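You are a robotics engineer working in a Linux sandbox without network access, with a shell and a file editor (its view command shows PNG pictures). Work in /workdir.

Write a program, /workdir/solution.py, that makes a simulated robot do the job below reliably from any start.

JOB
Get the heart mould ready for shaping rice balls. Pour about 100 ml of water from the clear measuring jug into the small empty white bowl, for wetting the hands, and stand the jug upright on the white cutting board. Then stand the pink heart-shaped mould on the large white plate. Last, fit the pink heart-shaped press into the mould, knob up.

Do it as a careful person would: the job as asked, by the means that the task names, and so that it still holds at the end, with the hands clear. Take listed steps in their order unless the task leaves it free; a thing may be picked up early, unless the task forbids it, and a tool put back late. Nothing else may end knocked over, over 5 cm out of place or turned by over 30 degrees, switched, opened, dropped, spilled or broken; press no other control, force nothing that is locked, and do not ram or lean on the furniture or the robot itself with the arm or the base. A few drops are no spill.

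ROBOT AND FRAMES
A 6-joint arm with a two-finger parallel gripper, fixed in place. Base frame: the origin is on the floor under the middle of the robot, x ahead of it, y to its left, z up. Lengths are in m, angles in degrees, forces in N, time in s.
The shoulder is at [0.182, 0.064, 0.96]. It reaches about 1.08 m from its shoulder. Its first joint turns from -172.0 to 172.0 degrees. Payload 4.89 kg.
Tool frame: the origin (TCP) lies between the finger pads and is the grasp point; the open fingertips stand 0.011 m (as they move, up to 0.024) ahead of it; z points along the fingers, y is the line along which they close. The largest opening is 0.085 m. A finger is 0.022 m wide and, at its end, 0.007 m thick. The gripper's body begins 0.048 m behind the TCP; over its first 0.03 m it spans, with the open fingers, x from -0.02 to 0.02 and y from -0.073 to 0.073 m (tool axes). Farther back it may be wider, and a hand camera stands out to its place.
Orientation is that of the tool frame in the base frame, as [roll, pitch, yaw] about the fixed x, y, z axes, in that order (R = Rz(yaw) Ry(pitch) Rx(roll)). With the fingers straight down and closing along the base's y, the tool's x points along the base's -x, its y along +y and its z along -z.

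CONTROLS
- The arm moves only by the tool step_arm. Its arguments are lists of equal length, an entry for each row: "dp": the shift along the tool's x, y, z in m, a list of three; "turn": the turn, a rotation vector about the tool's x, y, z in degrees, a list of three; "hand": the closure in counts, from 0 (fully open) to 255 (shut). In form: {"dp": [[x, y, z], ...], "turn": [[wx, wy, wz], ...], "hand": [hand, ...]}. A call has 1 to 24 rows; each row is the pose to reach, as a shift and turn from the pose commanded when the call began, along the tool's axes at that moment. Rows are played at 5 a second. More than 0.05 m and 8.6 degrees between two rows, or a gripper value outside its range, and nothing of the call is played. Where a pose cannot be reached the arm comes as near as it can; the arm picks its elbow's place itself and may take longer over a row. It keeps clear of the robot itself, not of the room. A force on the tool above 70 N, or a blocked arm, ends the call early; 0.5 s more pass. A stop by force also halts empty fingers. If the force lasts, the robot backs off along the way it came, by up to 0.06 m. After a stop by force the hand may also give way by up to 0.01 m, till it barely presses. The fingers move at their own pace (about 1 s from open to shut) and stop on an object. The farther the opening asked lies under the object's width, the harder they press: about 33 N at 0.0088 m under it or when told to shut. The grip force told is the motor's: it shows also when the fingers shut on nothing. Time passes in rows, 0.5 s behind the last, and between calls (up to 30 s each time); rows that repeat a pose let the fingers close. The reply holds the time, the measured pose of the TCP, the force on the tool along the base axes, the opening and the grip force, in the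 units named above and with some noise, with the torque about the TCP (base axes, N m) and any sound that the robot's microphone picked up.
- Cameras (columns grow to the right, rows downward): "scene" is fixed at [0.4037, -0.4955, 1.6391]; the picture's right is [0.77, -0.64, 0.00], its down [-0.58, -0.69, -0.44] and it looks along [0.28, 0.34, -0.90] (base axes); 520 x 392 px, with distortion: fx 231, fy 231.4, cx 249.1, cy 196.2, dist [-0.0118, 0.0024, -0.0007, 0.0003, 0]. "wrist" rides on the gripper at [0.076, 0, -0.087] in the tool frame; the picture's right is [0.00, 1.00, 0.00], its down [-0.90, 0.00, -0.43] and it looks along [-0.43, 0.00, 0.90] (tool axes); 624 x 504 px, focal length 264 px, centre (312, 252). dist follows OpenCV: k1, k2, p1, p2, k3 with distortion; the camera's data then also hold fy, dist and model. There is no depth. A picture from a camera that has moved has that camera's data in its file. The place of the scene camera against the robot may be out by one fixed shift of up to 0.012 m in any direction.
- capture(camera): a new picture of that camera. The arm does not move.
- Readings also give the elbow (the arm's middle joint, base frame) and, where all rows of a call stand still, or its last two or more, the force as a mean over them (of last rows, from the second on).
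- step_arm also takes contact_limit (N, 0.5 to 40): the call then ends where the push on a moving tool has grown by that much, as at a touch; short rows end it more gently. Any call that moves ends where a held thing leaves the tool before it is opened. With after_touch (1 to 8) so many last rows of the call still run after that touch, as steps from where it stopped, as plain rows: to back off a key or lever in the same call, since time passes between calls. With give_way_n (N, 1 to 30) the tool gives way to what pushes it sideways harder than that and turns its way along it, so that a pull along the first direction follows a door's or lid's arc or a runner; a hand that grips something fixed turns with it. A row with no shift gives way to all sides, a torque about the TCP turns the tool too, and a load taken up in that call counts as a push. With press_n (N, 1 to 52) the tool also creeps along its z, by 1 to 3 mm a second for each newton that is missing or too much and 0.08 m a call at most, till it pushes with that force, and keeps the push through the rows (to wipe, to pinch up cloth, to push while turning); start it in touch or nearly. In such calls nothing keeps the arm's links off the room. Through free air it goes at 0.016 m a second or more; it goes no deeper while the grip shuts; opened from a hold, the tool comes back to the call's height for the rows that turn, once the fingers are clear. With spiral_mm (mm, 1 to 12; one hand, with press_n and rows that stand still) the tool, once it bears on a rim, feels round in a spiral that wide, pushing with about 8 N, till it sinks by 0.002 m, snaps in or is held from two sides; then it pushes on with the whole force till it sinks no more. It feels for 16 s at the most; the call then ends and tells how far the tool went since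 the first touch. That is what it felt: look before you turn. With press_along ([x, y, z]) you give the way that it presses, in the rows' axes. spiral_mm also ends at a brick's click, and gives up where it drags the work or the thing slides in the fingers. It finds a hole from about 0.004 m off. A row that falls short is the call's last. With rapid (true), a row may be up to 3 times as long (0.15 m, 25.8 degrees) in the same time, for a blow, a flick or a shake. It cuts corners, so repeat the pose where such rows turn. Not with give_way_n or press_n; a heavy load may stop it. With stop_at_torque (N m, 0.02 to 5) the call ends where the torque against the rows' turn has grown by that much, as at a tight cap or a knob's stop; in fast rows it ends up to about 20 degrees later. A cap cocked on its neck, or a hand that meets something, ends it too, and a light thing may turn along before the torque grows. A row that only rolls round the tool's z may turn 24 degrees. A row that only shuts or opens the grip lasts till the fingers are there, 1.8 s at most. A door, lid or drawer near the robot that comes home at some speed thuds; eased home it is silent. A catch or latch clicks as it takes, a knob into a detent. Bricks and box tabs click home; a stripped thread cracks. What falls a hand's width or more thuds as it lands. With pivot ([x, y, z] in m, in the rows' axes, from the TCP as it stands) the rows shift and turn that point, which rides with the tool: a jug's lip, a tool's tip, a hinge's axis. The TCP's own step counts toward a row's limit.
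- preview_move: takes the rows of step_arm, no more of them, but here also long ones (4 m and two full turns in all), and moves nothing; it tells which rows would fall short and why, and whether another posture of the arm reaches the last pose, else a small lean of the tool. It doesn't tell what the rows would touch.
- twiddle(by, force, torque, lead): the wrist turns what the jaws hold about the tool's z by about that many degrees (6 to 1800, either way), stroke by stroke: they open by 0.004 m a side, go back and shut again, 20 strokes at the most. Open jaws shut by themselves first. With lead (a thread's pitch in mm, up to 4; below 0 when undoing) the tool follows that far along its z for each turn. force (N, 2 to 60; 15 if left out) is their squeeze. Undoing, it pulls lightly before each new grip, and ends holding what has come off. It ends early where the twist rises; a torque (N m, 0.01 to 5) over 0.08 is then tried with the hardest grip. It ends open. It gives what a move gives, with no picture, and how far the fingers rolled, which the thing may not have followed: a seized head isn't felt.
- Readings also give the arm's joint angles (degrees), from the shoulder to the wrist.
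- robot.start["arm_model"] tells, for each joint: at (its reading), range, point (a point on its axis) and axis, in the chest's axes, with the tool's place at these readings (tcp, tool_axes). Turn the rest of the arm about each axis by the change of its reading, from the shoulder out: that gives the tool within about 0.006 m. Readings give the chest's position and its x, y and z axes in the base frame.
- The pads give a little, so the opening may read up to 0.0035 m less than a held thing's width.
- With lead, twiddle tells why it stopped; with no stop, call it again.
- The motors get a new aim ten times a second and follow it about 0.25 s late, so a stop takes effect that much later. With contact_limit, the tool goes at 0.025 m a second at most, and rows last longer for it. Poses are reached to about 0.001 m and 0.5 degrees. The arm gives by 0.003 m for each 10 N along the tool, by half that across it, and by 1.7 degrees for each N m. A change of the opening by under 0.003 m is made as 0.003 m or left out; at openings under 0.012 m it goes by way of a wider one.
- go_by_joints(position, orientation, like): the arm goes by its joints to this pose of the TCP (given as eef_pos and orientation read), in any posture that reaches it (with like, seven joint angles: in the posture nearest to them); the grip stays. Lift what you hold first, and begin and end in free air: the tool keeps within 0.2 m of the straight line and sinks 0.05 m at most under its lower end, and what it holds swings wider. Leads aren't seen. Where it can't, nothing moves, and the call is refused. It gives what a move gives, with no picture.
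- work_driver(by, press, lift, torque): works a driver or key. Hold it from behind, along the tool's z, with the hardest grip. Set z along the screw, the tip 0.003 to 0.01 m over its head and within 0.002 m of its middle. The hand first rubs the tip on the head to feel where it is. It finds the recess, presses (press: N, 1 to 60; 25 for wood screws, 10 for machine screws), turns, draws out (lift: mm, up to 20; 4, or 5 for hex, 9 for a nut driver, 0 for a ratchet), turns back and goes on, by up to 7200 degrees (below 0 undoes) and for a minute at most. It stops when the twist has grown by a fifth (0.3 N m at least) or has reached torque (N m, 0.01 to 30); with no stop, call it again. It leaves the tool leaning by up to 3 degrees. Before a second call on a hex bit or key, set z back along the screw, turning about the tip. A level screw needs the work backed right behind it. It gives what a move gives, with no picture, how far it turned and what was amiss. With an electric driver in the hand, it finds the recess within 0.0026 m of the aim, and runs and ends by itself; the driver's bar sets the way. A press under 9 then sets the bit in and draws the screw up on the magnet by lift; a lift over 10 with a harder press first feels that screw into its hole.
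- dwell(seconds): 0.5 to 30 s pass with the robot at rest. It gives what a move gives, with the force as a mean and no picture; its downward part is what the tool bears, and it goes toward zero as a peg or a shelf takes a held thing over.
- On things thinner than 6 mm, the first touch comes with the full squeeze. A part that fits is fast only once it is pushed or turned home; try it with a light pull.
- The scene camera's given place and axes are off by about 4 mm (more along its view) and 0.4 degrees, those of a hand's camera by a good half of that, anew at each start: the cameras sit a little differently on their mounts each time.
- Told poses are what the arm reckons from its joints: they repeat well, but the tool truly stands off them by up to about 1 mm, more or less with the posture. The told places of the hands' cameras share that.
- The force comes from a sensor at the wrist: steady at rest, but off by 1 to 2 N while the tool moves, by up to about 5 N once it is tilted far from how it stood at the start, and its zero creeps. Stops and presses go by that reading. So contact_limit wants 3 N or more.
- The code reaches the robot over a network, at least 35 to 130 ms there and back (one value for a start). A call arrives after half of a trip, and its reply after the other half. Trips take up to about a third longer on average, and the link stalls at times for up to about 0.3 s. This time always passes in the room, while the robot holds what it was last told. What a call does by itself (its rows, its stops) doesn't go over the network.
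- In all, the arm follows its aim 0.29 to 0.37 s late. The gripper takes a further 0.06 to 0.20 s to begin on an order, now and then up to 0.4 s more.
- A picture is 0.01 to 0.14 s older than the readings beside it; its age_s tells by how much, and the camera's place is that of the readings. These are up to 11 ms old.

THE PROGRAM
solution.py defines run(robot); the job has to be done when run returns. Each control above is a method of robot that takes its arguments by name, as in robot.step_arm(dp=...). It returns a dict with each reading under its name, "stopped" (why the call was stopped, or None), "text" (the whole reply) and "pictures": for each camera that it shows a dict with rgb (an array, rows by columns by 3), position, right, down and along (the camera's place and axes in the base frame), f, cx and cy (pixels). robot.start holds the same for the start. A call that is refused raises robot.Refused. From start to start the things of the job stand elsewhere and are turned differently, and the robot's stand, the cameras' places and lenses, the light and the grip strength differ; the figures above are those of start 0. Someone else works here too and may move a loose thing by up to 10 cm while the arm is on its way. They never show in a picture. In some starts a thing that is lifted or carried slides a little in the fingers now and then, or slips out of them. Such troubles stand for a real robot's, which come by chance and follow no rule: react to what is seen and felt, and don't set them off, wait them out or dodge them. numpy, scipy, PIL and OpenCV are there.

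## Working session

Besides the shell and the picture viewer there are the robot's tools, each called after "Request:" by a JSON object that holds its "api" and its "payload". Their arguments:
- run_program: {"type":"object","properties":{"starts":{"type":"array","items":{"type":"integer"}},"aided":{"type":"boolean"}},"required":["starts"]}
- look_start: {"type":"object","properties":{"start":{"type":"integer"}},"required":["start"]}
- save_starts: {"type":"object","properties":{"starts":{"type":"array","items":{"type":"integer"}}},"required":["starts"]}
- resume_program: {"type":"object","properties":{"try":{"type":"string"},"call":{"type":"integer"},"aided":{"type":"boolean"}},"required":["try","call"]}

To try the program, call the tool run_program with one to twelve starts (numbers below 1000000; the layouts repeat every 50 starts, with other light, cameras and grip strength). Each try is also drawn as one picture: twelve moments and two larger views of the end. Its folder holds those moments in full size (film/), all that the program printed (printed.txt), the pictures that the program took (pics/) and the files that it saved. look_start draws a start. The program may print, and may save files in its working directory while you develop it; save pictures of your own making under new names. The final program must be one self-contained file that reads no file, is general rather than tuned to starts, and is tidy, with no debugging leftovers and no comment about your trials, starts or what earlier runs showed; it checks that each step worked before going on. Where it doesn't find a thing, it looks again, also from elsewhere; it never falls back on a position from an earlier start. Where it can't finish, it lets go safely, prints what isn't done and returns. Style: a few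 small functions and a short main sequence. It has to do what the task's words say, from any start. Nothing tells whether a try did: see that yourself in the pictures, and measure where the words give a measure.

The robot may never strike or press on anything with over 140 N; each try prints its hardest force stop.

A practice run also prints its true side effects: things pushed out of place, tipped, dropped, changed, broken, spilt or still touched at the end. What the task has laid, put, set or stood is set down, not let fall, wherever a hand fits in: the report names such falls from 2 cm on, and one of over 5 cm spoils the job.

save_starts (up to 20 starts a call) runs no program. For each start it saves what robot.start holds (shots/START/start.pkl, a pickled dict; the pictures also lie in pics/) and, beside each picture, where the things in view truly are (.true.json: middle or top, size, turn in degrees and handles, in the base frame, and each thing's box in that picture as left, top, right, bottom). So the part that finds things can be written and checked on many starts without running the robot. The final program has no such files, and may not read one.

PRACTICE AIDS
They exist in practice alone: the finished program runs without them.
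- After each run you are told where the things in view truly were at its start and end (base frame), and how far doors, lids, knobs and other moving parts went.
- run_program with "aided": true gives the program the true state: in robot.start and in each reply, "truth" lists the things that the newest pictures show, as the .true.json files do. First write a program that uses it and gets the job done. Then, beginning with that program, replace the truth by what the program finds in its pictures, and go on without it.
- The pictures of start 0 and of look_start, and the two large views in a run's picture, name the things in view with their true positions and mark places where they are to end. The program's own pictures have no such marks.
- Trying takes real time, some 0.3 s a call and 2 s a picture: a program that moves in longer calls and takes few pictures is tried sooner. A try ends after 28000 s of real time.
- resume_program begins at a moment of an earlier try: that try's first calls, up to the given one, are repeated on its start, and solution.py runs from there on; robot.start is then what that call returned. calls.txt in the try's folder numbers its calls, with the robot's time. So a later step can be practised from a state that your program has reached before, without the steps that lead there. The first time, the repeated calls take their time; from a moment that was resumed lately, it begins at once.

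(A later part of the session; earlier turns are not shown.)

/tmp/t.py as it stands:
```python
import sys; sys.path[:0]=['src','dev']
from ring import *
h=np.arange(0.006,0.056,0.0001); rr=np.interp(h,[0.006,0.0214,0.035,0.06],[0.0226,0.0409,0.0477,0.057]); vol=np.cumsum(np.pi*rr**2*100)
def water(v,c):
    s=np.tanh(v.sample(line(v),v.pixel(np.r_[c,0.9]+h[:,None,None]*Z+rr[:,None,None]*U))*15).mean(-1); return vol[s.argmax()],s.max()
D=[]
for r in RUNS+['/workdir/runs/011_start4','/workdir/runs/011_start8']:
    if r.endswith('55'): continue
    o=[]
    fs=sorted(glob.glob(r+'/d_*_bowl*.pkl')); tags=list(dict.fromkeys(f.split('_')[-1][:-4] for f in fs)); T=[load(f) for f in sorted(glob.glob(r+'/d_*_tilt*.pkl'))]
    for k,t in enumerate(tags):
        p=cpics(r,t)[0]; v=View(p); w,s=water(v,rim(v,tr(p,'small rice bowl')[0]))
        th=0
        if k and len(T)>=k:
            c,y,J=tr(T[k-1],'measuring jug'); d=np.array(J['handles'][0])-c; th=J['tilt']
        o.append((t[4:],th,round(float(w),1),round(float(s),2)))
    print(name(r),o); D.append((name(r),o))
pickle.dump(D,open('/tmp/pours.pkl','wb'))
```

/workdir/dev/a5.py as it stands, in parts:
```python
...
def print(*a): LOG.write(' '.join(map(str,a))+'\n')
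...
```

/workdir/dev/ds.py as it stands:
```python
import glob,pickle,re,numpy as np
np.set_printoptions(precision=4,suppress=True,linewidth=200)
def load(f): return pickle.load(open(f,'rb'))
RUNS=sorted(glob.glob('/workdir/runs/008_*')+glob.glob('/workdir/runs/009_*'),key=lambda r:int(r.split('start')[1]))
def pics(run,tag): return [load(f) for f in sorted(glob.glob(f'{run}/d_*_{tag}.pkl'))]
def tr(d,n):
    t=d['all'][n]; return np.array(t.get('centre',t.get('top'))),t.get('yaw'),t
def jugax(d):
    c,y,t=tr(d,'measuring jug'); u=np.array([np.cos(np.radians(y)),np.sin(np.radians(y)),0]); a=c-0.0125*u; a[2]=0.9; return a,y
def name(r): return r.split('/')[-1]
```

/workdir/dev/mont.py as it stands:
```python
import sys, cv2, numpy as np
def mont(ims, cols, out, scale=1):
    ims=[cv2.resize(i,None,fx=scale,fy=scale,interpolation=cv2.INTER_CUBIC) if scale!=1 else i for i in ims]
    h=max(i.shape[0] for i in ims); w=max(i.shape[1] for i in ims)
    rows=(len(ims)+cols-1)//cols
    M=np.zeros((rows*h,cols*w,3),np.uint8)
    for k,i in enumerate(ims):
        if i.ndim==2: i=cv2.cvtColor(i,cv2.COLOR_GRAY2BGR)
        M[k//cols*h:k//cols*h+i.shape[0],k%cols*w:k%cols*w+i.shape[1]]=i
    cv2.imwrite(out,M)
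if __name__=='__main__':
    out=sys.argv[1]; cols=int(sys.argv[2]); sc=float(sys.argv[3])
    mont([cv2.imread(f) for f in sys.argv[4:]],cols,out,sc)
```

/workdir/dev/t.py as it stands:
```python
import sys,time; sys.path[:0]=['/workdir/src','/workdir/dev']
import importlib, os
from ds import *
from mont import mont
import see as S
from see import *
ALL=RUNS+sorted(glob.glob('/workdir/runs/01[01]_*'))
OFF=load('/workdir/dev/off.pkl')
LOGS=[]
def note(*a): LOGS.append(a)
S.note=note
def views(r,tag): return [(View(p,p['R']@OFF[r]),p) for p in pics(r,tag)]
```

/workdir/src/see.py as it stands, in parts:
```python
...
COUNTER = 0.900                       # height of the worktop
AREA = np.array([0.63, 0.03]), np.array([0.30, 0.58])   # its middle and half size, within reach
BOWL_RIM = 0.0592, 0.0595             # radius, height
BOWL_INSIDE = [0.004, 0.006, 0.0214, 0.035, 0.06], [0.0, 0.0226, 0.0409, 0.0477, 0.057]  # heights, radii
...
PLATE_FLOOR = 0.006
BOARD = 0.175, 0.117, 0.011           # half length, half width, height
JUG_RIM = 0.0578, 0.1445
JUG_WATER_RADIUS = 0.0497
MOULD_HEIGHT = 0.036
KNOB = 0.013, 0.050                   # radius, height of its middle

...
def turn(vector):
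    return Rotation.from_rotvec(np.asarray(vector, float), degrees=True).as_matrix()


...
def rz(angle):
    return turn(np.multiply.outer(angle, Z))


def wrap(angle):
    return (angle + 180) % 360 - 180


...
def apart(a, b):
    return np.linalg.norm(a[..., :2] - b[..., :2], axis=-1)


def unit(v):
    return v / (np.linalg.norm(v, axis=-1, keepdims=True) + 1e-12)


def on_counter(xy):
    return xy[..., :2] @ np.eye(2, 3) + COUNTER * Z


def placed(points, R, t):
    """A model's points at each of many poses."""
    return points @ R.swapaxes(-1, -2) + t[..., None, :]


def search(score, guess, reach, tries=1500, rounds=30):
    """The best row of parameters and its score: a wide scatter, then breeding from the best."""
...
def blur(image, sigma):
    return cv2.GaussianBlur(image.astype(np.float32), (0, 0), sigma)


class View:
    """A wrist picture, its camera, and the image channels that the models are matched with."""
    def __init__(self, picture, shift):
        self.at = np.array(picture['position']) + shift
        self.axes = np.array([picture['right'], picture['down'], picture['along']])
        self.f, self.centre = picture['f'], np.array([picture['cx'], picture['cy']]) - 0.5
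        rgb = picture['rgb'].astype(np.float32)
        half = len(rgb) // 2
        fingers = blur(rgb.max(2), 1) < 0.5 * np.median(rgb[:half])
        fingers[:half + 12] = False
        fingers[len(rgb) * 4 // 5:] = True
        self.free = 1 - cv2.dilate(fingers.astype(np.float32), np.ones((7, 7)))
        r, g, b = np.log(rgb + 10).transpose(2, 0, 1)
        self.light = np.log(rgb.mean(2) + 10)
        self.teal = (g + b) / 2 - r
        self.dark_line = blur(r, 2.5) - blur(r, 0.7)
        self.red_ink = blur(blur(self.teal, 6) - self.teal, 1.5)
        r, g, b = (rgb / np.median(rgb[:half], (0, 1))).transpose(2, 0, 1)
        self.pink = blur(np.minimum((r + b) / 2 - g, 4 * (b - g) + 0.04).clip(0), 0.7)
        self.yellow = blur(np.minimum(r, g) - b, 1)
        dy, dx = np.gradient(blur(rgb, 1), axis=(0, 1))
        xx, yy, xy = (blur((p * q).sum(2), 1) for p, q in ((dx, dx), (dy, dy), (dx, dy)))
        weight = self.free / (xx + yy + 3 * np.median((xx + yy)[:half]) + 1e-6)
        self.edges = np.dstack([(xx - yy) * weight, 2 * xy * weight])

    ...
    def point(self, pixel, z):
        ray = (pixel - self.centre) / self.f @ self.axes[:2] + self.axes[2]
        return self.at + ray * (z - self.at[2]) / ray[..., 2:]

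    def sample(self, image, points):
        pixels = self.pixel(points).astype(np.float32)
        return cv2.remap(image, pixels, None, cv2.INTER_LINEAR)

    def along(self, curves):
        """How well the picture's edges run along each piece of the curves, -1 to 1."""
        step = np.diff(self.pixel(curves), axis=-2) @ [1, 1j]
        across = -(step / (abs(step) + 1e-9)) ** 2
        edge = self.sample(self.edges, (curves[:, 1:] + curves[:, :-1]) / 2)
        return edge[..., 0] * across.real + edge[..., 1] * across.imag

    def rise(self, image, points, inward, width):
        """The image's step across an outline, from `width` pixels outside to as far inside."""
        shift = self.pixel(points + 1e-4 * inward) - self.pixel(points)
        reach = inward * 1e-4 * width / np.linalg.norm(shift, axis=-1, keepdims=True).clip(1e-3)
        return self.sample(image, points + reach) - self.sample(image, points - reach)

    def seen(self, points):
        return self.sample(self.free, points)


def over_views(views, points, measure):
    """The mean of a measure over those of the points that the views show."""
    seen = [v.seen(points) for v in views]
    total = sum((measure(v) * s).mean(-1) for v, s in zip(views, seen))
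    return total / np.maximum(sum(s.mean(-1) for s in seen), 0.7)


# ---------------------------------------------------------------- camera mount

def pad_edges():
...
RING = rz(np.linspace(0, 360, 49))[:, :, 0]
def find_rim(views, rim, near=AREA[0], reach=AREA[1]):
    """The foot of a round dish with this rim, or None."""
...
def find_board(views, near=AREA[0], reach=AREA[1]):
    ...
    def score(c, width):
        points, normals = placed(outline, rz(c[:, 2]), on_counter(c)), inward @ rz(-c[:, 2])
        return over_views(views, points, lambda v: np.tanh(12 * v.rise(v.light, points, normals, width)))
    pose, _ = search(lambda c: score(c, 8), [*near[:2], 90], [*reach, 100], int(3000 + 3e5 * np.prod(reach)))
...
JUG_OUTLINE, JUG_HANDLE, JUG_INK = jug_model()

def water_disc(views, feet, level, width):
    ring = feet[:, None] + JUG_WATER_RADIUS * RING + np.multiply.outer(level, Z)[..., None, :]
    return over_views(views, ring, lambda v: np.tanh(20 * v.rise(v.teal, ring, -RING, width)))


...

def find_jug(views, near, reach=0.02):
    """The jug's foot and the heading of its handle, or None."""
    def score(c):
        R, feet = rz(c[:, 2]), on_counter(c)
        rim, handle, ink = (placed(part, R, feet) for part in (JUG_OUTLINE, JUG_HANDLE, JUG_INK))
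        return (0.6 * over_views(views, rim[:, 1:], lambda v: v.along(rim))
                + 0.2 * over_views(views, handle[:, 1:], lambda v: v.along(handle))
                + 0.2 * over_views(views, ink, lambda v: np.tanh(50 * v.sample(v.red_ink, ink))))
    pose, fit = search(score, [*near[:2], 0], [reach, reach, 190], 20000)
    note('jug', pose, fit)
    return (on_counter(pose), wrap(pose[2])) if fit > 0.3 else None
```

View /workdir/view/a.png

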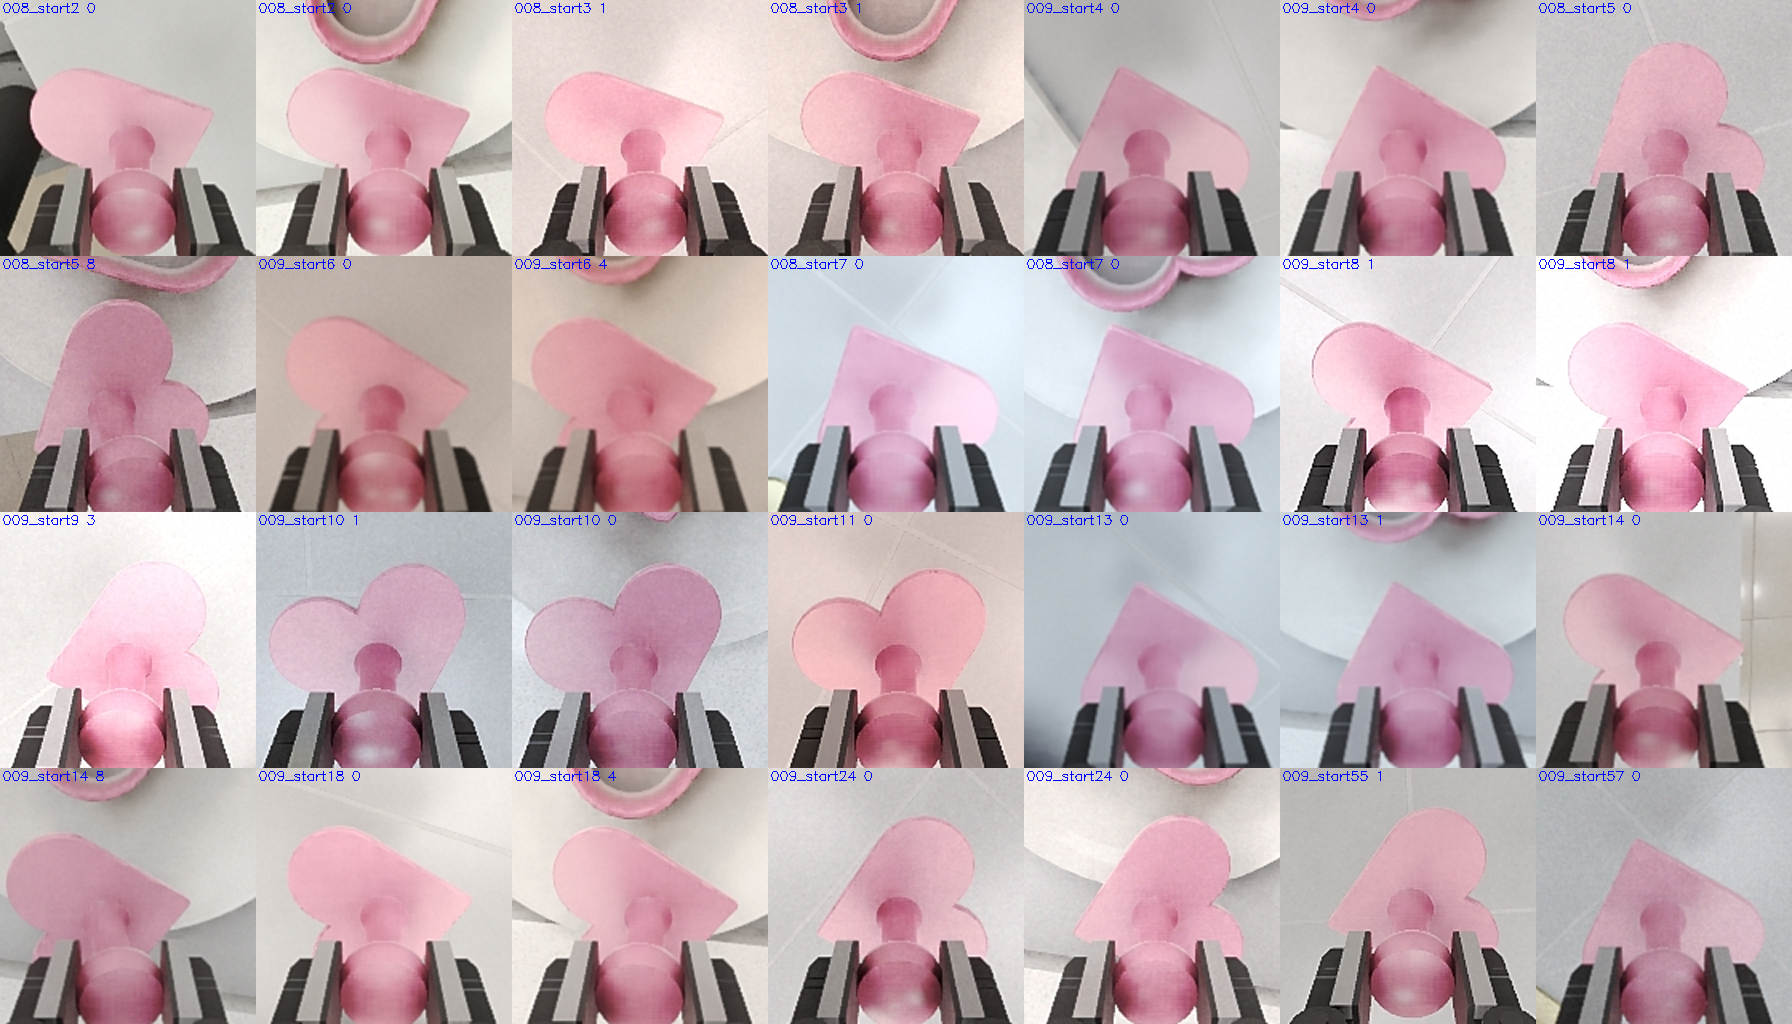

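View /workdir/view/b.png

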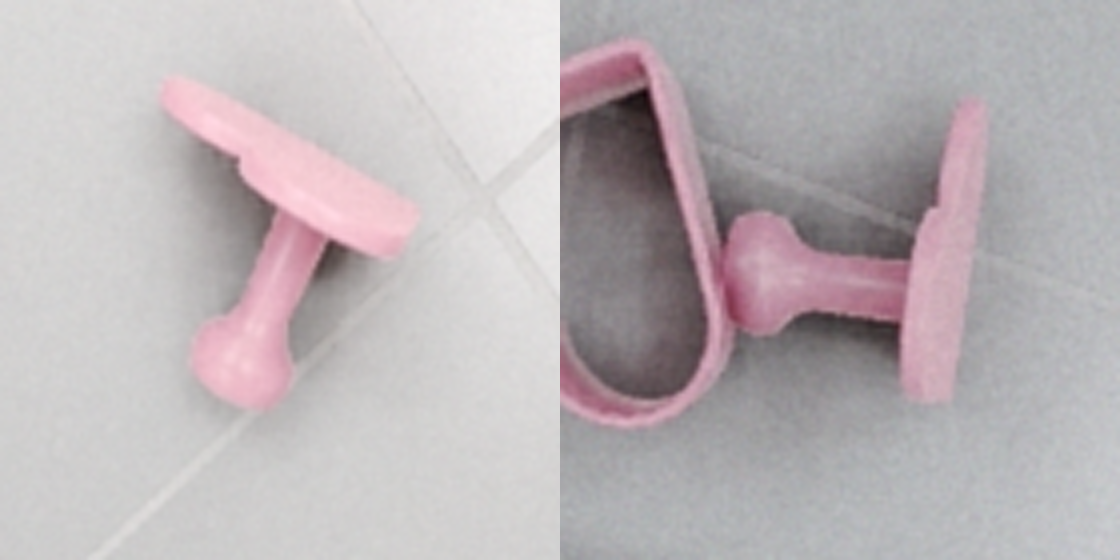

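```bash
cd /workdir && python - <<'E'
s=open('src/see.py').read()
s=s.replace("BOARD = 0.175, 0.117, 0.011 ","BOARD = 0.190, 0.130, 0.011 ")
s=s.replace("KNOB = 0.013, 0.050                   # radius, height of its middle","KNOB_HEIGHT = 0.047                   # of the knob's middle over the press's foot")
a=s.index("    def seen(self"); b=s.index("# ---------------------------------------------------------------- camera mount")
s=s[:a]+'''    def seen(self, points):
        """Weight of each point: nothing behind the fingers, most straight below the camera."""
        return self.sample(self.free, points) * unit(self.at - points[:, :1])[..., 2] ** 4


def over_views(views, points, measure):
    """The weighted mean of a measure over those of the points that the views show."""
    seen = [v.seen(points) for v in views]
    total = sum((measure(v) * s).mean(-1) for v, s in zip(views, seen))
    return total / np.maximum(sum(s.mean(-1) for s in seen), 0.25)


'''+s[b:]
s=s.replace("np.tanh(12 * v.rise(v.light, points, normals, width))","np.tanh(40 * v.rise(v.light, points, normals, width))")
s=s.replace("self.teal = (g + b) / 2 - r\n","self.teal = blur((g + b) / 2 - r, 1)\n").replace("self.red_ink = blur(blur(self.teal, 6) - self.teal, 1.5)","self.red_ink = blur(self.teal, 6) - blur(self.teal, 1)")
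a=s.index("def water_disc"); b=s.index("def find_jug")
s=s[:a]+'''def water_edge(views, ring, width):
    return over_views(views, ring, lambda v: np.tanh(40 * v.rise(v.teal, ring, -RING, width))
                      + np.tanh(30 * v.sample(v.dark_line, ring)) + v.along(ring).mean(-1, keepdims=True)) / 3


def spot_jug(views, bowl):
    """Roughly where the jug stands, by its rim and the tinted disc of its water, or None."""
    def score(c):
        feet = on_counter(c)[:, None]
        rim = feet + JUG_RIM[0] * RING + JUG_RIM[1] * Z
        return (0.25 * over_views(views, rim[:, 1:], lambda v: v.along(rim))
                + 0.75 * water_edge(views, feet + JUG_WATER_RADIUS * RING + 0.03 * Z, 4) - (apart(c, bowl) < 0.1))
    xy, fit = search(score, *AREA, 30000)
    note('spot', xy, fit)
    return on_counter(xy) if fit > 0.2 else None


'''+s[b:]
s+='''

def jug_volume(views, foot):
    """Millilitres in the standing jug, from the height of the water's edge in views from several places."""
    def score(c):
        ring = on_counter(c)[:, None] + c[:, 2, None, None] * Z + c[:, 3, None, None] * RING
        return over_views(views, ring, lambda v: np.tanh(15 * v.rise(v.teal, ring, -RING, 1.5)))
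    water, fit = search(score, [*foot[:2], 0.05, 0.051], [0.002, 0.002, 0.035, 0.003])
    note('level', water, fit)
    return 7250 * (water[2] - 0.004)


def bowl_volume(view, bowl):
    """Millilitres in the bowl, from the dark ring where the water meets its wall."""
    heights, radii = BOWL_INSIDE

    def score(c):
        radius = np.interp(c[:, 2], heights, radii)
        ring = on_counter(c)[:, None] + c[:, 2, None, None] * Z + radius[:, None, None] * RING
        return np.tanh(15 * view.sample(view.dark_line, ring)).mean(-1)
    water, fit = search(score, [*bowl[:2], 0.028], [0.002, 0.002, 0.021])
    note('bowl water', water, fit)
    depth = np.linspace(heights[0], water[2], 100)
    return 1e6 * np.pi * np.mean(np.interp(depth, heights, radii) ** 2) * np.ptp(depth) if fit > 0.25 else 0.0


def jug_in_hand(view, R, p):
    """The jug's pose in the tool frame, from its red graduation. It may have slid and sagged."""
    def pose(c):
        sag = turn(c[:, :3])
        return sag @ JUG_HELD[0], sag @ JUG_HELD[1] + c[:, 3:] / 1000

    def score(c):
        ink = placed(JUG_INK, *pose(c)) @ R.T + p
        return np.tanh(12 * view.sample(view.red_ink, ink)).mean(-1) - 0.01 * ((c / [4, 3, 1.5, 1.5, 1, 20]) ** 2).sum(1)
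    c, fit = search(score, [2, 0, 0, 0, 0, 8], [6, 8, 3, 4, 2, 14], 4000)
    note('jug held', c, fit)
    return tuple(x[0] for x in pose(c[None]))


JUG_HELD = np.array([[0, -1, 0], [-1, 0, 0], [0, 0, -1.0]]), np.array([0, 0.079, 0.104])


# ---------------------------------------------------------------- mould and press

def heart(lobe, tip):
    """Points and inward normals round a heart with these radii at its lobes and its tip (towards -y)."""
    a, b, c = 0.0173, 0.0141, 0.0295
    flank = np.arctan2(b + c, a) - np.arccos((tip - lobe) / np.hypot(a, b + c))
    angle = np.r_[np.linspace(-np.pi / 2, flank, 4)[1:-1], np.full(14, flank),
                  np.linspace(flank, np.pi - np.arccos(a / lobe), 22)[1:-1]]
    outward = rz(np.degrees(angle))[:, :, 0]
    s = np.r_[0, 0, np.linspace(0, 1, 14), np.ones(20)][:, None]
    points = (1 - s) * (tip * outward - c * Y) + s * (lobe * outward + [a, b, 0])
    return np.r_[points, points * [-1, 1, 1]], -np.r_[outward, outward * [-1, 1, 1]]


MOULD = *heart(0.02335, 0.0064), 0, MOULD_HEIGHT      # outline, normals, heights of its two edges
PRESS = *heart(0.01954, 0.0025), 0.00175, 0.00375


def heart_fit(view, model, R, t, width):
    """How well a heart's silhouette at each pose lies on the edge of something pink."""
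    outline, inward, low, high = model
    points, inward = placed(outline, R, t), inward @ R.swapaxes(1, 2)
    faces_camera = ((points - view.at) * inward).sum(-1, keepdims=True) > 0
    points = points + R[:, None, :, 2] * np.where(faces_camera, low, high)
    step = view.rise(view.pink, points, inward, width)
    step = np.tanh(step * 8 if width < 1 else step * 30)
    seen = view.sample(view.free, points)
    return (step * seen).mean(-1) / np.maximum(seen.mean(-1), 0.4)


def blobs(view, mask, height):
    """Where on the worktop the mask's patches lie."""
    count, _, stats, middles = cv2.connectedComponentsWithStats((mask * view.free > 0.5).astype(np.uint8))
    spots = [view.point(m, COUNTER + height) for m, size in zip(middles[1:], stats[1:, 4]) if size > 60]
    return [s for s in spots if (abs(s[:2] - AREA[0]) < AREA[1]).all()]


def find_heart(view, model, near, floor=COUNTER, reach=0.025):
    """The foot and heading of an upright heart near a place, and how well it fits."""
    def score(c, width):
        return heart_fit(view, model, rz(c[:, 2]), on_counter(c) + (floor - COUNTER) * Z, width)
    pose, _ = search(lambda c: score(c, 4), [*near[:2], 0], [reach, reach, 190], 4000, 15)
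    pose, _ = search(lambda c: score(c, 0.8), pose, [0.004, 0.004, 6], 500, 20)
    return np.r_[pose[:2], floor], wrap(pose[2]), score(pose[None], 2.5)[0]


def find_lying_press(view, near):
    """The knob's place and the heading from plate to knob of a press on its side, and how well it fits."""
    knob = 0.0125 * RING[:-1:6]
    stem = np.outer([0.016, 0.021, 0.026, 0.031], [-0.97, 0, 0.22])
    plate = [-0.043, 0, 0.012] + np.outer(np.linspace(-0.022, 0.022, 8), Y)
    inside = np.r_[0.7 * knob, stem, stem, plate]
    outside = np.r_[1.5 * knob[[0, 1, 2, 6, 7]], stem + 0.015 * Y, stem - 0.015 * Y, plate - 0.016 * X]

    def score(c):
        pink = [np.tanh(25 * view.sample(view.pink, placed(part, rz(c[:, 2]), on_counter(c) + 0.0125 * Z))).mean(-1)
                for part in (inside, outside)]
        return pink[0] - pink[1]
    pose, fit = search(score, [*near[:2], 0], [0.06, 0.06, 190], 20000)
    return on_counter(pose) + 0.0125 * Z, wrap(pose[2]), fit


def press_in_hand(view, R, p, held):
    """The pose in the tool frame of the press that is held by its knob, given its last one, and the fit."""
    knob = held[1] + KNOB_HEIGHT * held[0][:, 2]

    def pose(c):
        turned = turn(c[:, :3]) @ held[0]
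        return turned, knob * [1, 0, 1] + c[:, 3:] / 1000 - KNOB_HEIGHT * turned[:, :, 2]

    def score(c, width):
        turned, foot = pose(c)
        doubt = 0.003 * ((c / [30, 3, 10, 3, 0.4, 3]) ** 2).sum(1)
        return heart_fit(view, PRESS, R @ turned, foot @ R.T + p, width) - doubt
    c, _ = search(lambda c: score(c, 3), np.zeros(6), [20, 8, 12, 4, 0.5, 6], 3000, 15)
    c, _ = search(lambda c: score(c, 0.8), c, [4, 6, 5, 4, 1, 5], 2000, 50)
    note('press held', c, score(c[None], 2.5)[0])
    return tuple(x[0] for x in pose(c[None])), score(c[None], 2.5)[0]
'''
open('src/see.py','w').write(s)
E
cat > /tmp/t4.py <<'E'
import sys; sys.path[:0]=['dev']
from t import *
for r in RUNS[int(sys.argv[1])::2]+['/workdir/runs/011_start4','/workdir/runs/011_start8'][int(sys.argv[1])::2]:
    LOGS.clear(); VV=views(r,'jug1')+views(r,'jug2'); a,y=jugax(VV[0][1]); f,yy=find_jug([VV[0][0]],a); vol=jug_volume([v for v,p in VV],f)
    print(name(r),'vol',round(vol),LOGS[-1][1][2:],round(LOGS[-1][2],2))
    for f in sorted(glob.glob(r+'/d_*.pkl')):
        tag=f.split('_')[-1][:-4]
        if not re.match('bowl|tilt|over|board|jugshut',tag): continue
        p=load(f); v=View(p,p['R']@OFF[r]); c,y,T=tr(p,'measuring jug'); t0=time.time()
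        Rj,tj=jug_in_hand(v,p['R'],p['tcp']); t1=time.time()-t0; L=LOGS[-1]
        ce=(tj+Rj@[0.0145,0,0.0725]-p['R'].T@(c-p['tcp']))*1e3; tilt=np.degrees(np.arccos((p['R']@Rj)[2,2]))
        s=''
        if tag.startswith('bowl'):
            b=find_rim([v],BOWL_RIM,tr(p,'small rice bowl')[0],[0.02,0.02]); s=f'rim {LOGS[-1][3]:.2f} '
            if b is not None: s+=f'ml {bowl_volume(v,b):.0f} fit {LOGS[-1][2]:.2f}'
        if '011' in r and int(f.split('_')[-2])%2: continue
        print('   ',tag,L[1].round(1),round(L[2],2),'err',ce.round(0),'tilt',round(tilt,1),T['tilt'],s)
E
export OMP_NUM_THREADS=1; python /tmp/t4.py 0 > /tmp/o0 2>&1 & python /tmp/t4.py 1 > /tmp/o1 2>&1; wait; cat /tmp/o0 /tmp/o1 | sed 's/  */ /g'
```

```text
008_start2 vol 206 [0.0324 0.0504] 0.42
 bowl0 [ 2.1 0.1 0. 0.1 0. 20.4] 0.33 err [1. 2. 9.] tilt 1.9 1 rim 0.98 ml 0 fit 0.11
 over [ 2.1 0.1 -0.2 0.2 -0.1 19.7] 0.4 err [1. 2. 8.] tilt 1.9 1 
 bowl65 [ 2.4 0.2 -0.2 0.2 -0.1 19.7] 0.33 err [1. 2. 9.] tilt 2.2 1 rim 0.98 ml 51 fit 0.65
 bowl68 [ 2.3 0.2 -0.2 0.3 0. 19.7] 0.31 err [1. 2. 9.] tilt 2.1 2 rim 0.98 ml 86 fit 0.54
 board [ 2.3 -0.2 -0.5 0.4 -0.2 18. ] 0.3 err [1. 2. 7.] tilt 2.3 2 
009_start4 vol 212 [0.0333 0.0508] 0.46
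 bowl0 [-1. 0.3 0. 1.3 0.3 6.6] 0.38 err [1. 4. 6.] tilt 1.3 2 rim 0.99 ml 0 fit 0.10
 over [-1.3 0.2 0. 1.2 0.4 6.9] 0.49 err [1. 3. 6.] tilt 1.4 2 
 tilt [-0.7 0.3 -0. 1.3 0.3 5.4] 0.86 err [1. 3. 5.] tilt 64.4 63 
 bowl65 [-0.9 0.3 -0. 1.4 0.1 6.4] 0.36 err [1. 3. 6.] tilt 0.9 2 rim 0.99 ml 19 fit 0.61
 tilt [-0.7 0.3 0. 1.4 0.3 5.1] 0.83 err [1. 3. 5.] tilt 67.6 67 
 bowl68 [-1.1 0.4 -0. 1.3 0.1 6.8] 0.36 err [1. 3. 6.] tilt 1.4 2 rim 0.99 ml 64 fit 0.63
 board [-1.1 0.3 0.1 0.5 -0.1 6.5] 0.35 err [0. 3. 5.] tilt 1.1 2 
009_start6 vol 214 [0.0335 0.0506] 0.31
 bowl0 [-1.3 0.6 -0.1 0.3 -0.1 7.8] 0.49 err [1. 3. 7.] tilt 1.2 1 rim 0.99 ml 0 fit 0.07
 over [-0.9 0.5 0.2 0. -0. 7.7] 0.57 err [1. 4. 7.] tilt 1.1 1 
 tilt [ 0.5 1.3 -0.2 -0.2 -0.1 11.8] 0.95 err [0. 3. 7.] tilt 65.4 65 
 bowl65 [ 0.4 1.3 -0.2 -0.2 -0.1 12.9] 0.49 err [1. 3. 8.] tilt 1.6 1 rim 0.99 ml 34 fit 0.47
 tilt [ 0.5 1.4 -0.3 0. -0.1 11.7] 0.94 err [1. 3. 7.] tilt 68.4 68 
 bowl68 [ 0.3 1.3 -0.4 -0.2 -0.1 12.7] 0.49 err [1. 3. 7.] tilt 1.5 1 rim 0.98 ml 68 fit 0.53
 board [ 3.7 1. 0.1 -0.6 -0.3 13.7] 0.36 err [1. 1. 8.] tilt 4.1 2 
009_start8 vol 153 [0.025 0.0503] 0.5
 bowl0 [-1.4 0.3 0.1 0.3 -0.1 7.9] 0.31 err [1. 3. 7.] tilt 1.5 2 rim 0.96 ml 0 fit 0.03
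 over [-0.7 0.2 0. 0.3 -0.1 7.5] 0.57 err [1. 3. 7.] tilt 0.8 2 
 tilt [-0.9 0.3 -0.1 0.5 -0.1 6.5] 0.83 err [1. 3. 6.] tilt 64.4 64 
 bowl65 [-0.8 0.2 0.1 0.3 0. 7.8] 0.34 err [1. 3. 7.] tilt 1.2 2 rim 0.97 ml 0 fit 0.05
 tilt [-1.1 0.2 -0.2 0.2 -0.1 6. ] 0.83 err [1. 3. 5.] tilt 66.9 66 
 bowl68 [-0.7 0.5 0.1 0.6 0.3 8. ] 0.39 err [1. 3. 7.] tilt 1.1 2 rim 0.98 ml 0 fit 0.12
 board [-0.8 0. -0.1 -0.4 -0.4 6.3] 0.45 err [-0. 3. 5.] tilt 0.9 2 
009_start10 vol 197 [0.0312 0.0498] 0.48
 bowl0 [-0.1 2.6 0.5 0.6 -0.1 6.7] 0.54 err [1. 3. 4.] tilt 2.3 2 rim 0.97 ml 0 fit 0.11
 over [ 1.8 0.7 -0.1 -0.9 -0.5 14. ] 0.51 err [1. 2. 6.] tilt 1.9 2 
 tilt [ 1.9 0.6 -0. -0.5 -0.2 14.6] 0.9 err [0. 3. 6.] tilt 67.1 67 
 bowl65 [ 1.9 0.8 -0.1 -0.8 -0.3 14.9] 0.51 err [-0. 2. 7.] tilt 1.6 1 rim 0.97 ml 29 fit 0.62
 tilt [ 1.3 0.6 -0. -0.5 -0.2 14.8] 0.92 err [0. 3. 6.] tilt 69.5 70 
 bowl68 [ 2. 0.8 -0.3 -0.6 -0.4 14.3] 0.5 err [0. 2. 7.] tilt 2.0 2 rim 0.97 ml 63 fit 0.65
 board [ 7.8 1.2 0.1 -2.4 -0.7 21.8] 0.36 err [-0. -1. 11.] tilt 7.8 5 
009_start13 vol 209 [0.0328 0.0508] 0.39
 bowl0 [-0.9 0.4 0.2 -0.2 0. 8.6] 0.39 err [1. 4. 8.] tilt 1.3 2 rim 0.99 ml 0 fit 0.08
 over [-1.7 0.1 -0.3 -0.2 -0.3 7.1] 0.46 err [1. 3. 6.] tilt 1.7 2 
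 tilt [-0.9 0.4 0. -0. -0. 7. ] 0.83 err [1. 3. 6.] tilt 64.4 64 
 bowl65 [-0.8 0.4 0.2 -0.2 0. 8.3] 0.4 err [1. 3. 8.] tilt 1.4 2 rim 0.99 ml 20 fit 0.53
 tilt [-0.9 0.8 0.1 0.2 -0.1 7.7] 0.84 err [1. 3. 7.] tilt 67.0 66 
 bowl68 [-0.9 0.8 0.1 0. 0. 9. ] 0.38 err [0. 3. 8.] tilt 1.4 2 rim 0.99 ml 58 fit 0.58
 board [-1.2 0.6 0.2 -0.5 -0.2 8.6] 0.37 err [-0. 4. 7.] tilt 1.3 2 
009_start18 vol 252 [0.0387 0.049 ] 0.33
 bowl0 [-0.9 0.6 0.3 0.5 0.1 8.1] 0.41 err [-0. 3. 6.] tilt 1.2 1 rim 0.99 ml 0 fit 0.10
 over [-1.2 0.5 0.4 0.6 -0.1 8.5] 0.49 err [0. 3. 6.] tilt 1.3 1 
 tilt [ 2. 0.3 1.1 1.9 0.4 13.1] 0.75 err [0. 4. 5.] tilt 67.1 67 
 bowl65 [ 0.2 0.7 -0. 0.4 0. 15.8] 0.31 err [-0. 4. 5.] tilt 0.8 1 rim 0.99 ml 39 fit 0.57
 tilt [ 2.3 0.3 1. 2.4 0.6 13.2] 0.75 err [0. 3. 6.] tilt 70.4 70 
 bowl68 [ 0.5 0.8 0.3 0.4 0. 16.4] 0.31 err [0. 3. 6.] tilt 0.9 1 rim 0.99 ml 69 fit 0.59
 board [ 0.5 0.4 -0.2 0.5 0. 15. ] 0.28 err [-0. 3. 5.] tilt 0.8 2 
009_start55 vol 220 [0.0344 0.05 ] 0.44
 bowl0 [-1. 0. -0.4 0.3 0.1 -2.4] 0.01 err [ 117. 208. -105.] tilt 0.7 0 rim 0.98 ml 0 fit 0.14
 over [ 3.3 -1.1 -0.2 -0.2 -0. 12.6] 0.04 err [196. 29. -74.] tilt 3.2 0 
 tilt [ 0.9 -5.1 2. -2. -0.1 -6. ] 0.06 err [190. -62. -46.] tilt 66.1 0 
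 bowl65 [ 0.1 -0.5 0.1 -0.2 -0.1 3.8] 0.01 err [115. 201. -94.] tilt 0.4 0 rim 0.98 ml 0 fit 0.13
 tilt [-1.3 -1.6 2.3 -2.3 -0.2 -6. ] 0.07 err [191. -65. -49.] tilt 66.5 0 
 bowl68 [ 0.8 -0.4 -0.3 0.3 -0. 4.1] 0.0 err [112. 203. -95.] tilt 0.9 0 rim 0.97 ml 0 fit 0.13
 board [-0.2 1.2 -0. -0.1 -0.1 -3.3] 0.0 err [-339. 353. -161.] tilt 0.9 0 
011_start4 vol 227 [0.0353 0.0505] 0.44
 jugshut [-1.3 -0.1 -0.1 0.8 -0. 6.1] 0.55 err [1. 3. 5.] tilt 0.8 1 
 bowl0 [-1. 0.1 0. 0.9 0.3 7.8] 0.28 err [1. 3. 6.] tilt 0.8 1 rim 0.98 ml 0 fit 0.07
 tilt61 [-0.6 0.1 0.1 1.1 0.1 5.9] 0.82 err [1. 3. 5.] tilt 60.3 60 
 bowl61 [-0.9 0.3 0.3 1.2 0.3 8.3] 0.28 err [1. 3. 6.] tilt 1.1 1 rim 0.98 ml 0 fit 0.07
 tilt63 [-0.6 0.4 0.2 1.1 0.1 7. ] 0.84 err [1. 3. 6.] tilt 62.6 62 
 bowl63 [-0.9 0.1 0. 1.1 0.2 6.8] 0.28 err [1. 3. 5.] tilt 1.0 1 rim 0.98 ml 0 fit 0.07
 tilt65 [-0.4 0.4 0.3 0.9 0.1 6.6] 0.87 err [1. 3. 6.] tilt 64.7 64 
 bowl65 [-0.9 0.4 -0. 1.3 0.3 7.5] 0.29 err [1. 3. 5.] tilt 1.1 2 rim 0.98 ml 32 fit 0.59
 tilt67 [-0.4 0.4 0. 1.1 0.2 6.1] 0.86 err [1. 3. 5.] tilt 66.5 66 
 bowl67 [-0.9 0.4 -0. 1.4 0.4 7.3] 0.27 err [1. 3. 5.] tilt 1.1 1 rim 0.98 ml 59 fit 0.62
 tilt69 [-0.5 0.4 0.1 1.1 0.1 6.5] 0.85 err [0. 3. 5.] tilt 68.7 68 
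 bowl69 [-0.6 0.5 0.2 1.2 0.3 8.2] 0.27 err [1. 4. 6.] tilt 0.7 1 rim 0.98 ml 90 fit 0.61
 tilt71 [-0.2 0.5 0. 1.2 0.1 6.5] 0.87 err [1. 3. 6.] tilt 70.9 70 
 bowl71 [-0.6 0.4 0.1 1.4 0.4 7.6] 0.27 err [1. 4. 5.] tilt 0.8 1 rim 0.98 ml 117 fit 0.59
 tilt73 [-0.7 0.4 -0.1 1.2 0.2 6.4] 0.85 err [1. 3. 5.] tilt 72.1 72 
 bowl73 [-0.7 0.4 -0. 1.4 0.3 7.6] 0.28 err [1. 4. 5.] tilt 0.7 1 rim 0.98 ml 137 fit 0.60
 board [-0.5 0.4 0.1 0.8 -0. 7.6] 0.37 err [1. 4. 6.] tilt 0.7 1 
008_start3 vol 182 [0.0291 0.05 ] 0.34
 bowl0 [ 1.3 -1. -0.2 1.2 0.3 17.6] 0.31 err [1. 4. 7.] tilt 1.9 2 rim 0.97 ml 0 fit 0.10
 over [ 1.2 -1. -0. 1.4 0.3 18.3] 0.33 err [1. 4. 7.] tilt 1.7 1 
 bowl65 [ 1.3 -1.1 -0.2 1.2 0.3 17.8] 0.33 err [1. 5. 6.] tilt 1.6 1 rim 0.97 ml 24 fit 0.59
 bowl68 [ 1.3 -0.9 -0. 1.3 0.3 17.7] 0.32 err [2. 5. 6.] tilt 1.1 1 rim 0.97 ml 60 fit 0.64
 board [ 2.1 -1.3 0.1 0.6 0.1 16.9] 0.29 err [-0. 4. 6.] tilt 2.7 2 
008_start5 vol 192 [0.0305 0.0498] 0.46
 bowl0 [ 1.1 0.1 -0.1 0.6 0.2 16.4] 0.44 err [1. 3. 5.] tilt 1.0 1 rim 0.97 ml 0 fit 0.11
 over [ 4.1 0.2 0. 0.5 -0. 19.2] 0.58 err [0. 2. 5.] tilt 4.1 4 
 bowl65 [ 4.7 -0.4 -0.6 0.7 -0.3 22. ] 0.34 err [1. 2. 3.] tilt 4.7 4 rim 0.96 ml 53 fit 0.60
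 bowl68 [ 4.1 -0.4 -0.9 1.1 -0.6 22. ] 0.27 err [1. 2. 1.] tilt 4.0 4 rim 0.96 ml 86 fit 0.52
 board [-0.3 0.4 -0.7 0.5 0.1 9.5] 0.16 err [ 0. 5. -18.] tilt 0.4 4 
008_start7 vol 246 [0.038 0.0501] 0.47
 bowl0 [ 1.8 0.2 0.3 0.2 0.1 18.1] 0.42 err [-1. 3. 7.] tilt 1.7 1 rim 0.98 ml 0 fit 0.11
 over [ 1.6 0.1 0.5 -0.1 -0.3 17.8] 0.42 err [-1. 3. 6.] tilt 1.8 2 
 bowl65 [ 4.4 0.3 0.4 -0.1 -0.1 21.7] 0.34 err [-1. 3. 6.] tilt 4.1 4 rim 0.98 ml 70 fit 0.62
 bowl68 [ 4.4 0.2 0.3 -0.1 0.1 21.4] 0.33 err [-1. 3. 6.] tilt 4.1 4 rim 0.98 ml 142 fit 0.51
 board [ 3.3 1.8 -0.4 0.8 -0.2 22. ] 0.19 err [2. 3. 6.] tilt 3.7 4 
009_start9 vol 230 [0.0358 0.0505] 0.4
 bowl0 [-1. 0.3 0.2 -0.2 -0.2 7.8] 0.52 err [0. 4. 6.] tilt 0.9 1 rim 0.97 ml 0 fit 0.08
 over [-1. 0.3 -0. -0.4 -0.3 7.3] 0.55 err [-0. 3. 7.] tilt 1.4 2 
 tilt [-1. 0.3 0.2 -0.2 -0.2 7.7] 0.91 err [0. 3. 6.] tilt 64.4 64 
 bowl65 [-0.6 0.8 0.6 -0.2 0.1 9.6] 0.4 err [-0. 3. 9.] tilt 1.0 1 rim 0.92 ml 38 fit 0.53
 tilt [ 0.5 0.4 0.3 0.2 0.1 12.9] 0.94 err [-1. 3. 7.] tilt 68.5 68 
 bowl68 [ 1.1 0.8 0.7 -0.1 0.1 13.7] 0.48 err [-1. 3. 9.] tilt 1.3 1 rim 0.95 ml 92 fit 0.49
 board [ 0.3 0.4 -0.2 0.2 -0. 12.3] 0.27 err [0. 3. 7.] tilt 0.3 0 
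009_start11 vol 216 [0.0338 0.0504] 0.43
 bowl0 [-0.1 0.8 0.1 -0.2 -0.2 9.5] 0.58 err [-0. 3. 6.] tilt 1.0 1 rim 0.98 ml 0 fit 0.11
 over [ 0.1 0.9 0.1 0.1 -0.1 10. ] 0.58 err [-0. 3. 7.] tilt 0.9 1 
 tilt [ 0.1 0.8 0.2 0.2 -0.1 9.3] 0.88 err [1. 2. 7.] tilt 65.1 65 
 bowl65 [ 0. 0.9 -0. 0. -0.1 9.6] 0.58 err [-0. 3. 6.] tilt 1.0 1 rim 0.98 ml 22 fit 0.65
 tilt [ 0.7 0.7 0. 0.1 0. 12.3] 0.91 err [-0. 3. 7.] tilt 68.9 69 
 bowl68 [ 2.1 0.6 -0.1 -0.3 -0.3 15.6] 0.57 err [1. 2. 7.] tilt 1.9 1 rim 0.98 ml 71 fit 0.66
 board [ 1.8 0.4 -0.4 -0. -0.2 14.3] 0.43 err [1. 2. 5.] tilt 2.0 2 
009_start14 vol 189 [0.0301 0.0502] 0.37
 bowl0 [ 1.7 0.4 0.2 0.8 0. 14.2] 0.43 err [1. 3. 6.] tilt 1.6 2 rim 0.98 ml 0 fit 0.06
 over [ 2.4 0.3 0.1 0.7 0.1 13.9] 0.64 err [0. 3. 6.] tilt 2.3 2 
 tilt [ 2.2 0.6 0. 0.7 0.1 13.7] 0.81 err [1. 3. 6.] tilt 67.4 67 
 bowl65 [ 1.9 0.5 0. 0.8 0.1 14.4] 0.43 err [0. 4. 6.] tilt 1.9 2 rim 0.94 ml 36 fit 0.55
 tilt [ 2.2 0.5 0. 0.8 0.1 14. ] 0.81 err [0. 2. 5.] tilt 70.4 70 
 bowl68 [ 1.7 0.5 0. 0.7 -0. 14.5] 0.41 err [-0. 3. 5.] tilt 1.7 2 rim 0.96 ml 70 fit 0.56
 board [ 1.7 0.4 -0. 0.5 -0.1 14.6] 0.33 err [0. 2. 6.] tilt 1.8 2 
009_start24 vol 226 [0.0351 0.0501] 0.42
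 bowl0 [-0.8 0.4 0.4 -0.2 -0.2 9.1] 0.55 err [-1. 4. 7.] tilt 1.2 1 rim 0.97 ml 0 fit 0.07
 over [-0.7 0.3 0.1 -0.6 -0.3 8.4] 0.53 err [-1. 3. 7.] tilt 0.8 1 
 tilt [-0.5 0.3 0.2 -0.3 -0. 8.7] 0.86 err [-0. 4. 7.] tilt 64.9 64 
 bowl65 [-0.7 0.5 0.6 -0.4 -0.2 9.7] 0.53 err [-1. 4. 8.] tilt 1.1 1 rim 0.97 ml 24 fit 0.60
 tilt [-0.7 0.4 0.1 -0.1 -0.1 8.5] 0.86 err [-0. 4. 6.] tilt 67.5 67 
 bowl68 [-0.5 0.6 0.6 -0.1 0. 9.6] 0.54 err [-0. 4. 8.] tilt 0.8 1 rim 0.97 ml 62 fit 0.63
 board [-0.7 0.2 -0.1 0.1 -0.2 7.6] 0.43 err [-0. 4. 6.] tilt 1.0 1 
009_start57 vol 215 [0.0337 0.0502] 0.41
 bowl0 [-0.8 0.6 0.1 -0.3 -0.3 8.4] 0.46 err [0. 2. 7.] tilt 1.3 1 rim 0.96 ml 0 fit 0.09
 over [-0.8 0.6 0.1 -0.7 -0.3 8.1] 0.52 err [0. 4. 6.] tilt 1.0 1 
 tilt [-0.4 0.8 0.4 -0.3 0. 9.1] 0.92 err [0. 3. 8.] tilt 64.6 64 
 bowl65 [-0.4 0.9 0.3 -0.5 -0.4 8.5] 0.44 err [0. 2. 7.] tilt 1.5 2 rim 0.96 ml 10 fit 0.52
 tilt [-0.2 0.8 0.6 -0.3 -0. 9.1] 0.91 err [0. 3. 7.] tilt 68.1 67 
 bowl68 [-0.5 0.9 0.2 -0.5 -0.3 8.8] 0.44 err [0. 3. 7.] tilt 1.2 2 rim 0.95 ml 53 fit 0.59
 board [ 0.3 0.7 -0. -0. -0.3 11.2] 0.4 err [1. 3. 6.] tilt 0.8 0 
011_start8 vol 165 [0.0267 0.0501] 0.46
 jugshut [-1.1 0. 0.1 0. 0.2 8.1] 0.65 err [1. 3. 7.] tilt 0.8 2 
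 bowl0 [-1.2 0.2 -0. -0.1 -0.1 8.2] 0.24 err [0. 3. 7.] tilt 1.3 2 rim 0.88 ml 0 fit 0.03
 tilt61 [-0.7 0.3 0.1 0.1 -0.1 7.3] 0.82 err [1. 3. 6.] tilt 60.5 60 
 bowl61 [-0.8 0.5 0.5 0. 0.1 9.6] 0.33 err [0. 4. 8.] tilt 1.2 2 rim 0.96 ml 0 fit 0.05
 tilt63 [-0.7 0.6 0.1 0.2 -0.1 7.8] 0.83 err [1. 3. 6.] tilt 62.5 62 
 bowl63 [-0.5 0.4 -0.1 -0.1 -0.2 8.2] 0.39 err [1. 3. 7.] tilt 0.6 1 rim 0.97 ml 0 fit 0.08
 tilt65 [-0.3 0.4 -0.2 -0.1 -0.1 6.6] 0.85 err [1. 2. 6.] tilt 65.0 64 
 bowl65 [-0.5 0.8 0.4 0.5 0. 9.1] 0.36 err [1. 3. 8.] tilt 0.7 1 rim 0.97 ml 0 fit 0.07
 tilt67 [-0.4 0.5 -0.2 0.2 -0.1 6.7] 0.86 err [1. 3. 6.] tilt 66.6 66 
 bowl67 [-0.7 0.7 0.4 -0. 0.2 10.1] 0.33 err [0. 4. 9.] tilt 1.3 2 rim 0.97 ml 0 fit 0.08
 tilt69 [-0.5 0.6 -0.3 0. -0.2 7.2] 0.84 err [1. 3. 6.] tilt 68.5 68 
 bowl69 [-0.4 0.9 0.5 0.2 0.2 9.9] 0.3 err [0. 3. 9.] tilt 1.2 2 rim 0.94 ml 25 fit 0.68
 tilt71 [-0.2 0.7 -0.1 0.4 0. 7.5] 0.88 err [1. 2. 7.] tilt 70.8 70 
 bowl71 [-0. 0.7 0. -0. -0. 8.3] 0.39 err [1. 3. 8.] tilt 0.9 2 rim 0.97 ml 53 fit 0.70
 tilt73 [-0.1 0.7 -0.1 0.5 0.1 7.2] 0.88 err [1. 2. 6.] tilt 73.1 72 
 bowl73 [-0.9 0.7 -0.4 0.5 -0.2 7.9] 0.32 err [1. 3. 6.] tilt 1.2 2 rim 0.97 ml 77 fit 0.69
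 board [-0.7 0.7 -0. -0.3 -0.3 8.1] 0.46 err [-0. 3. 6.] tilt 0.9 1 
```

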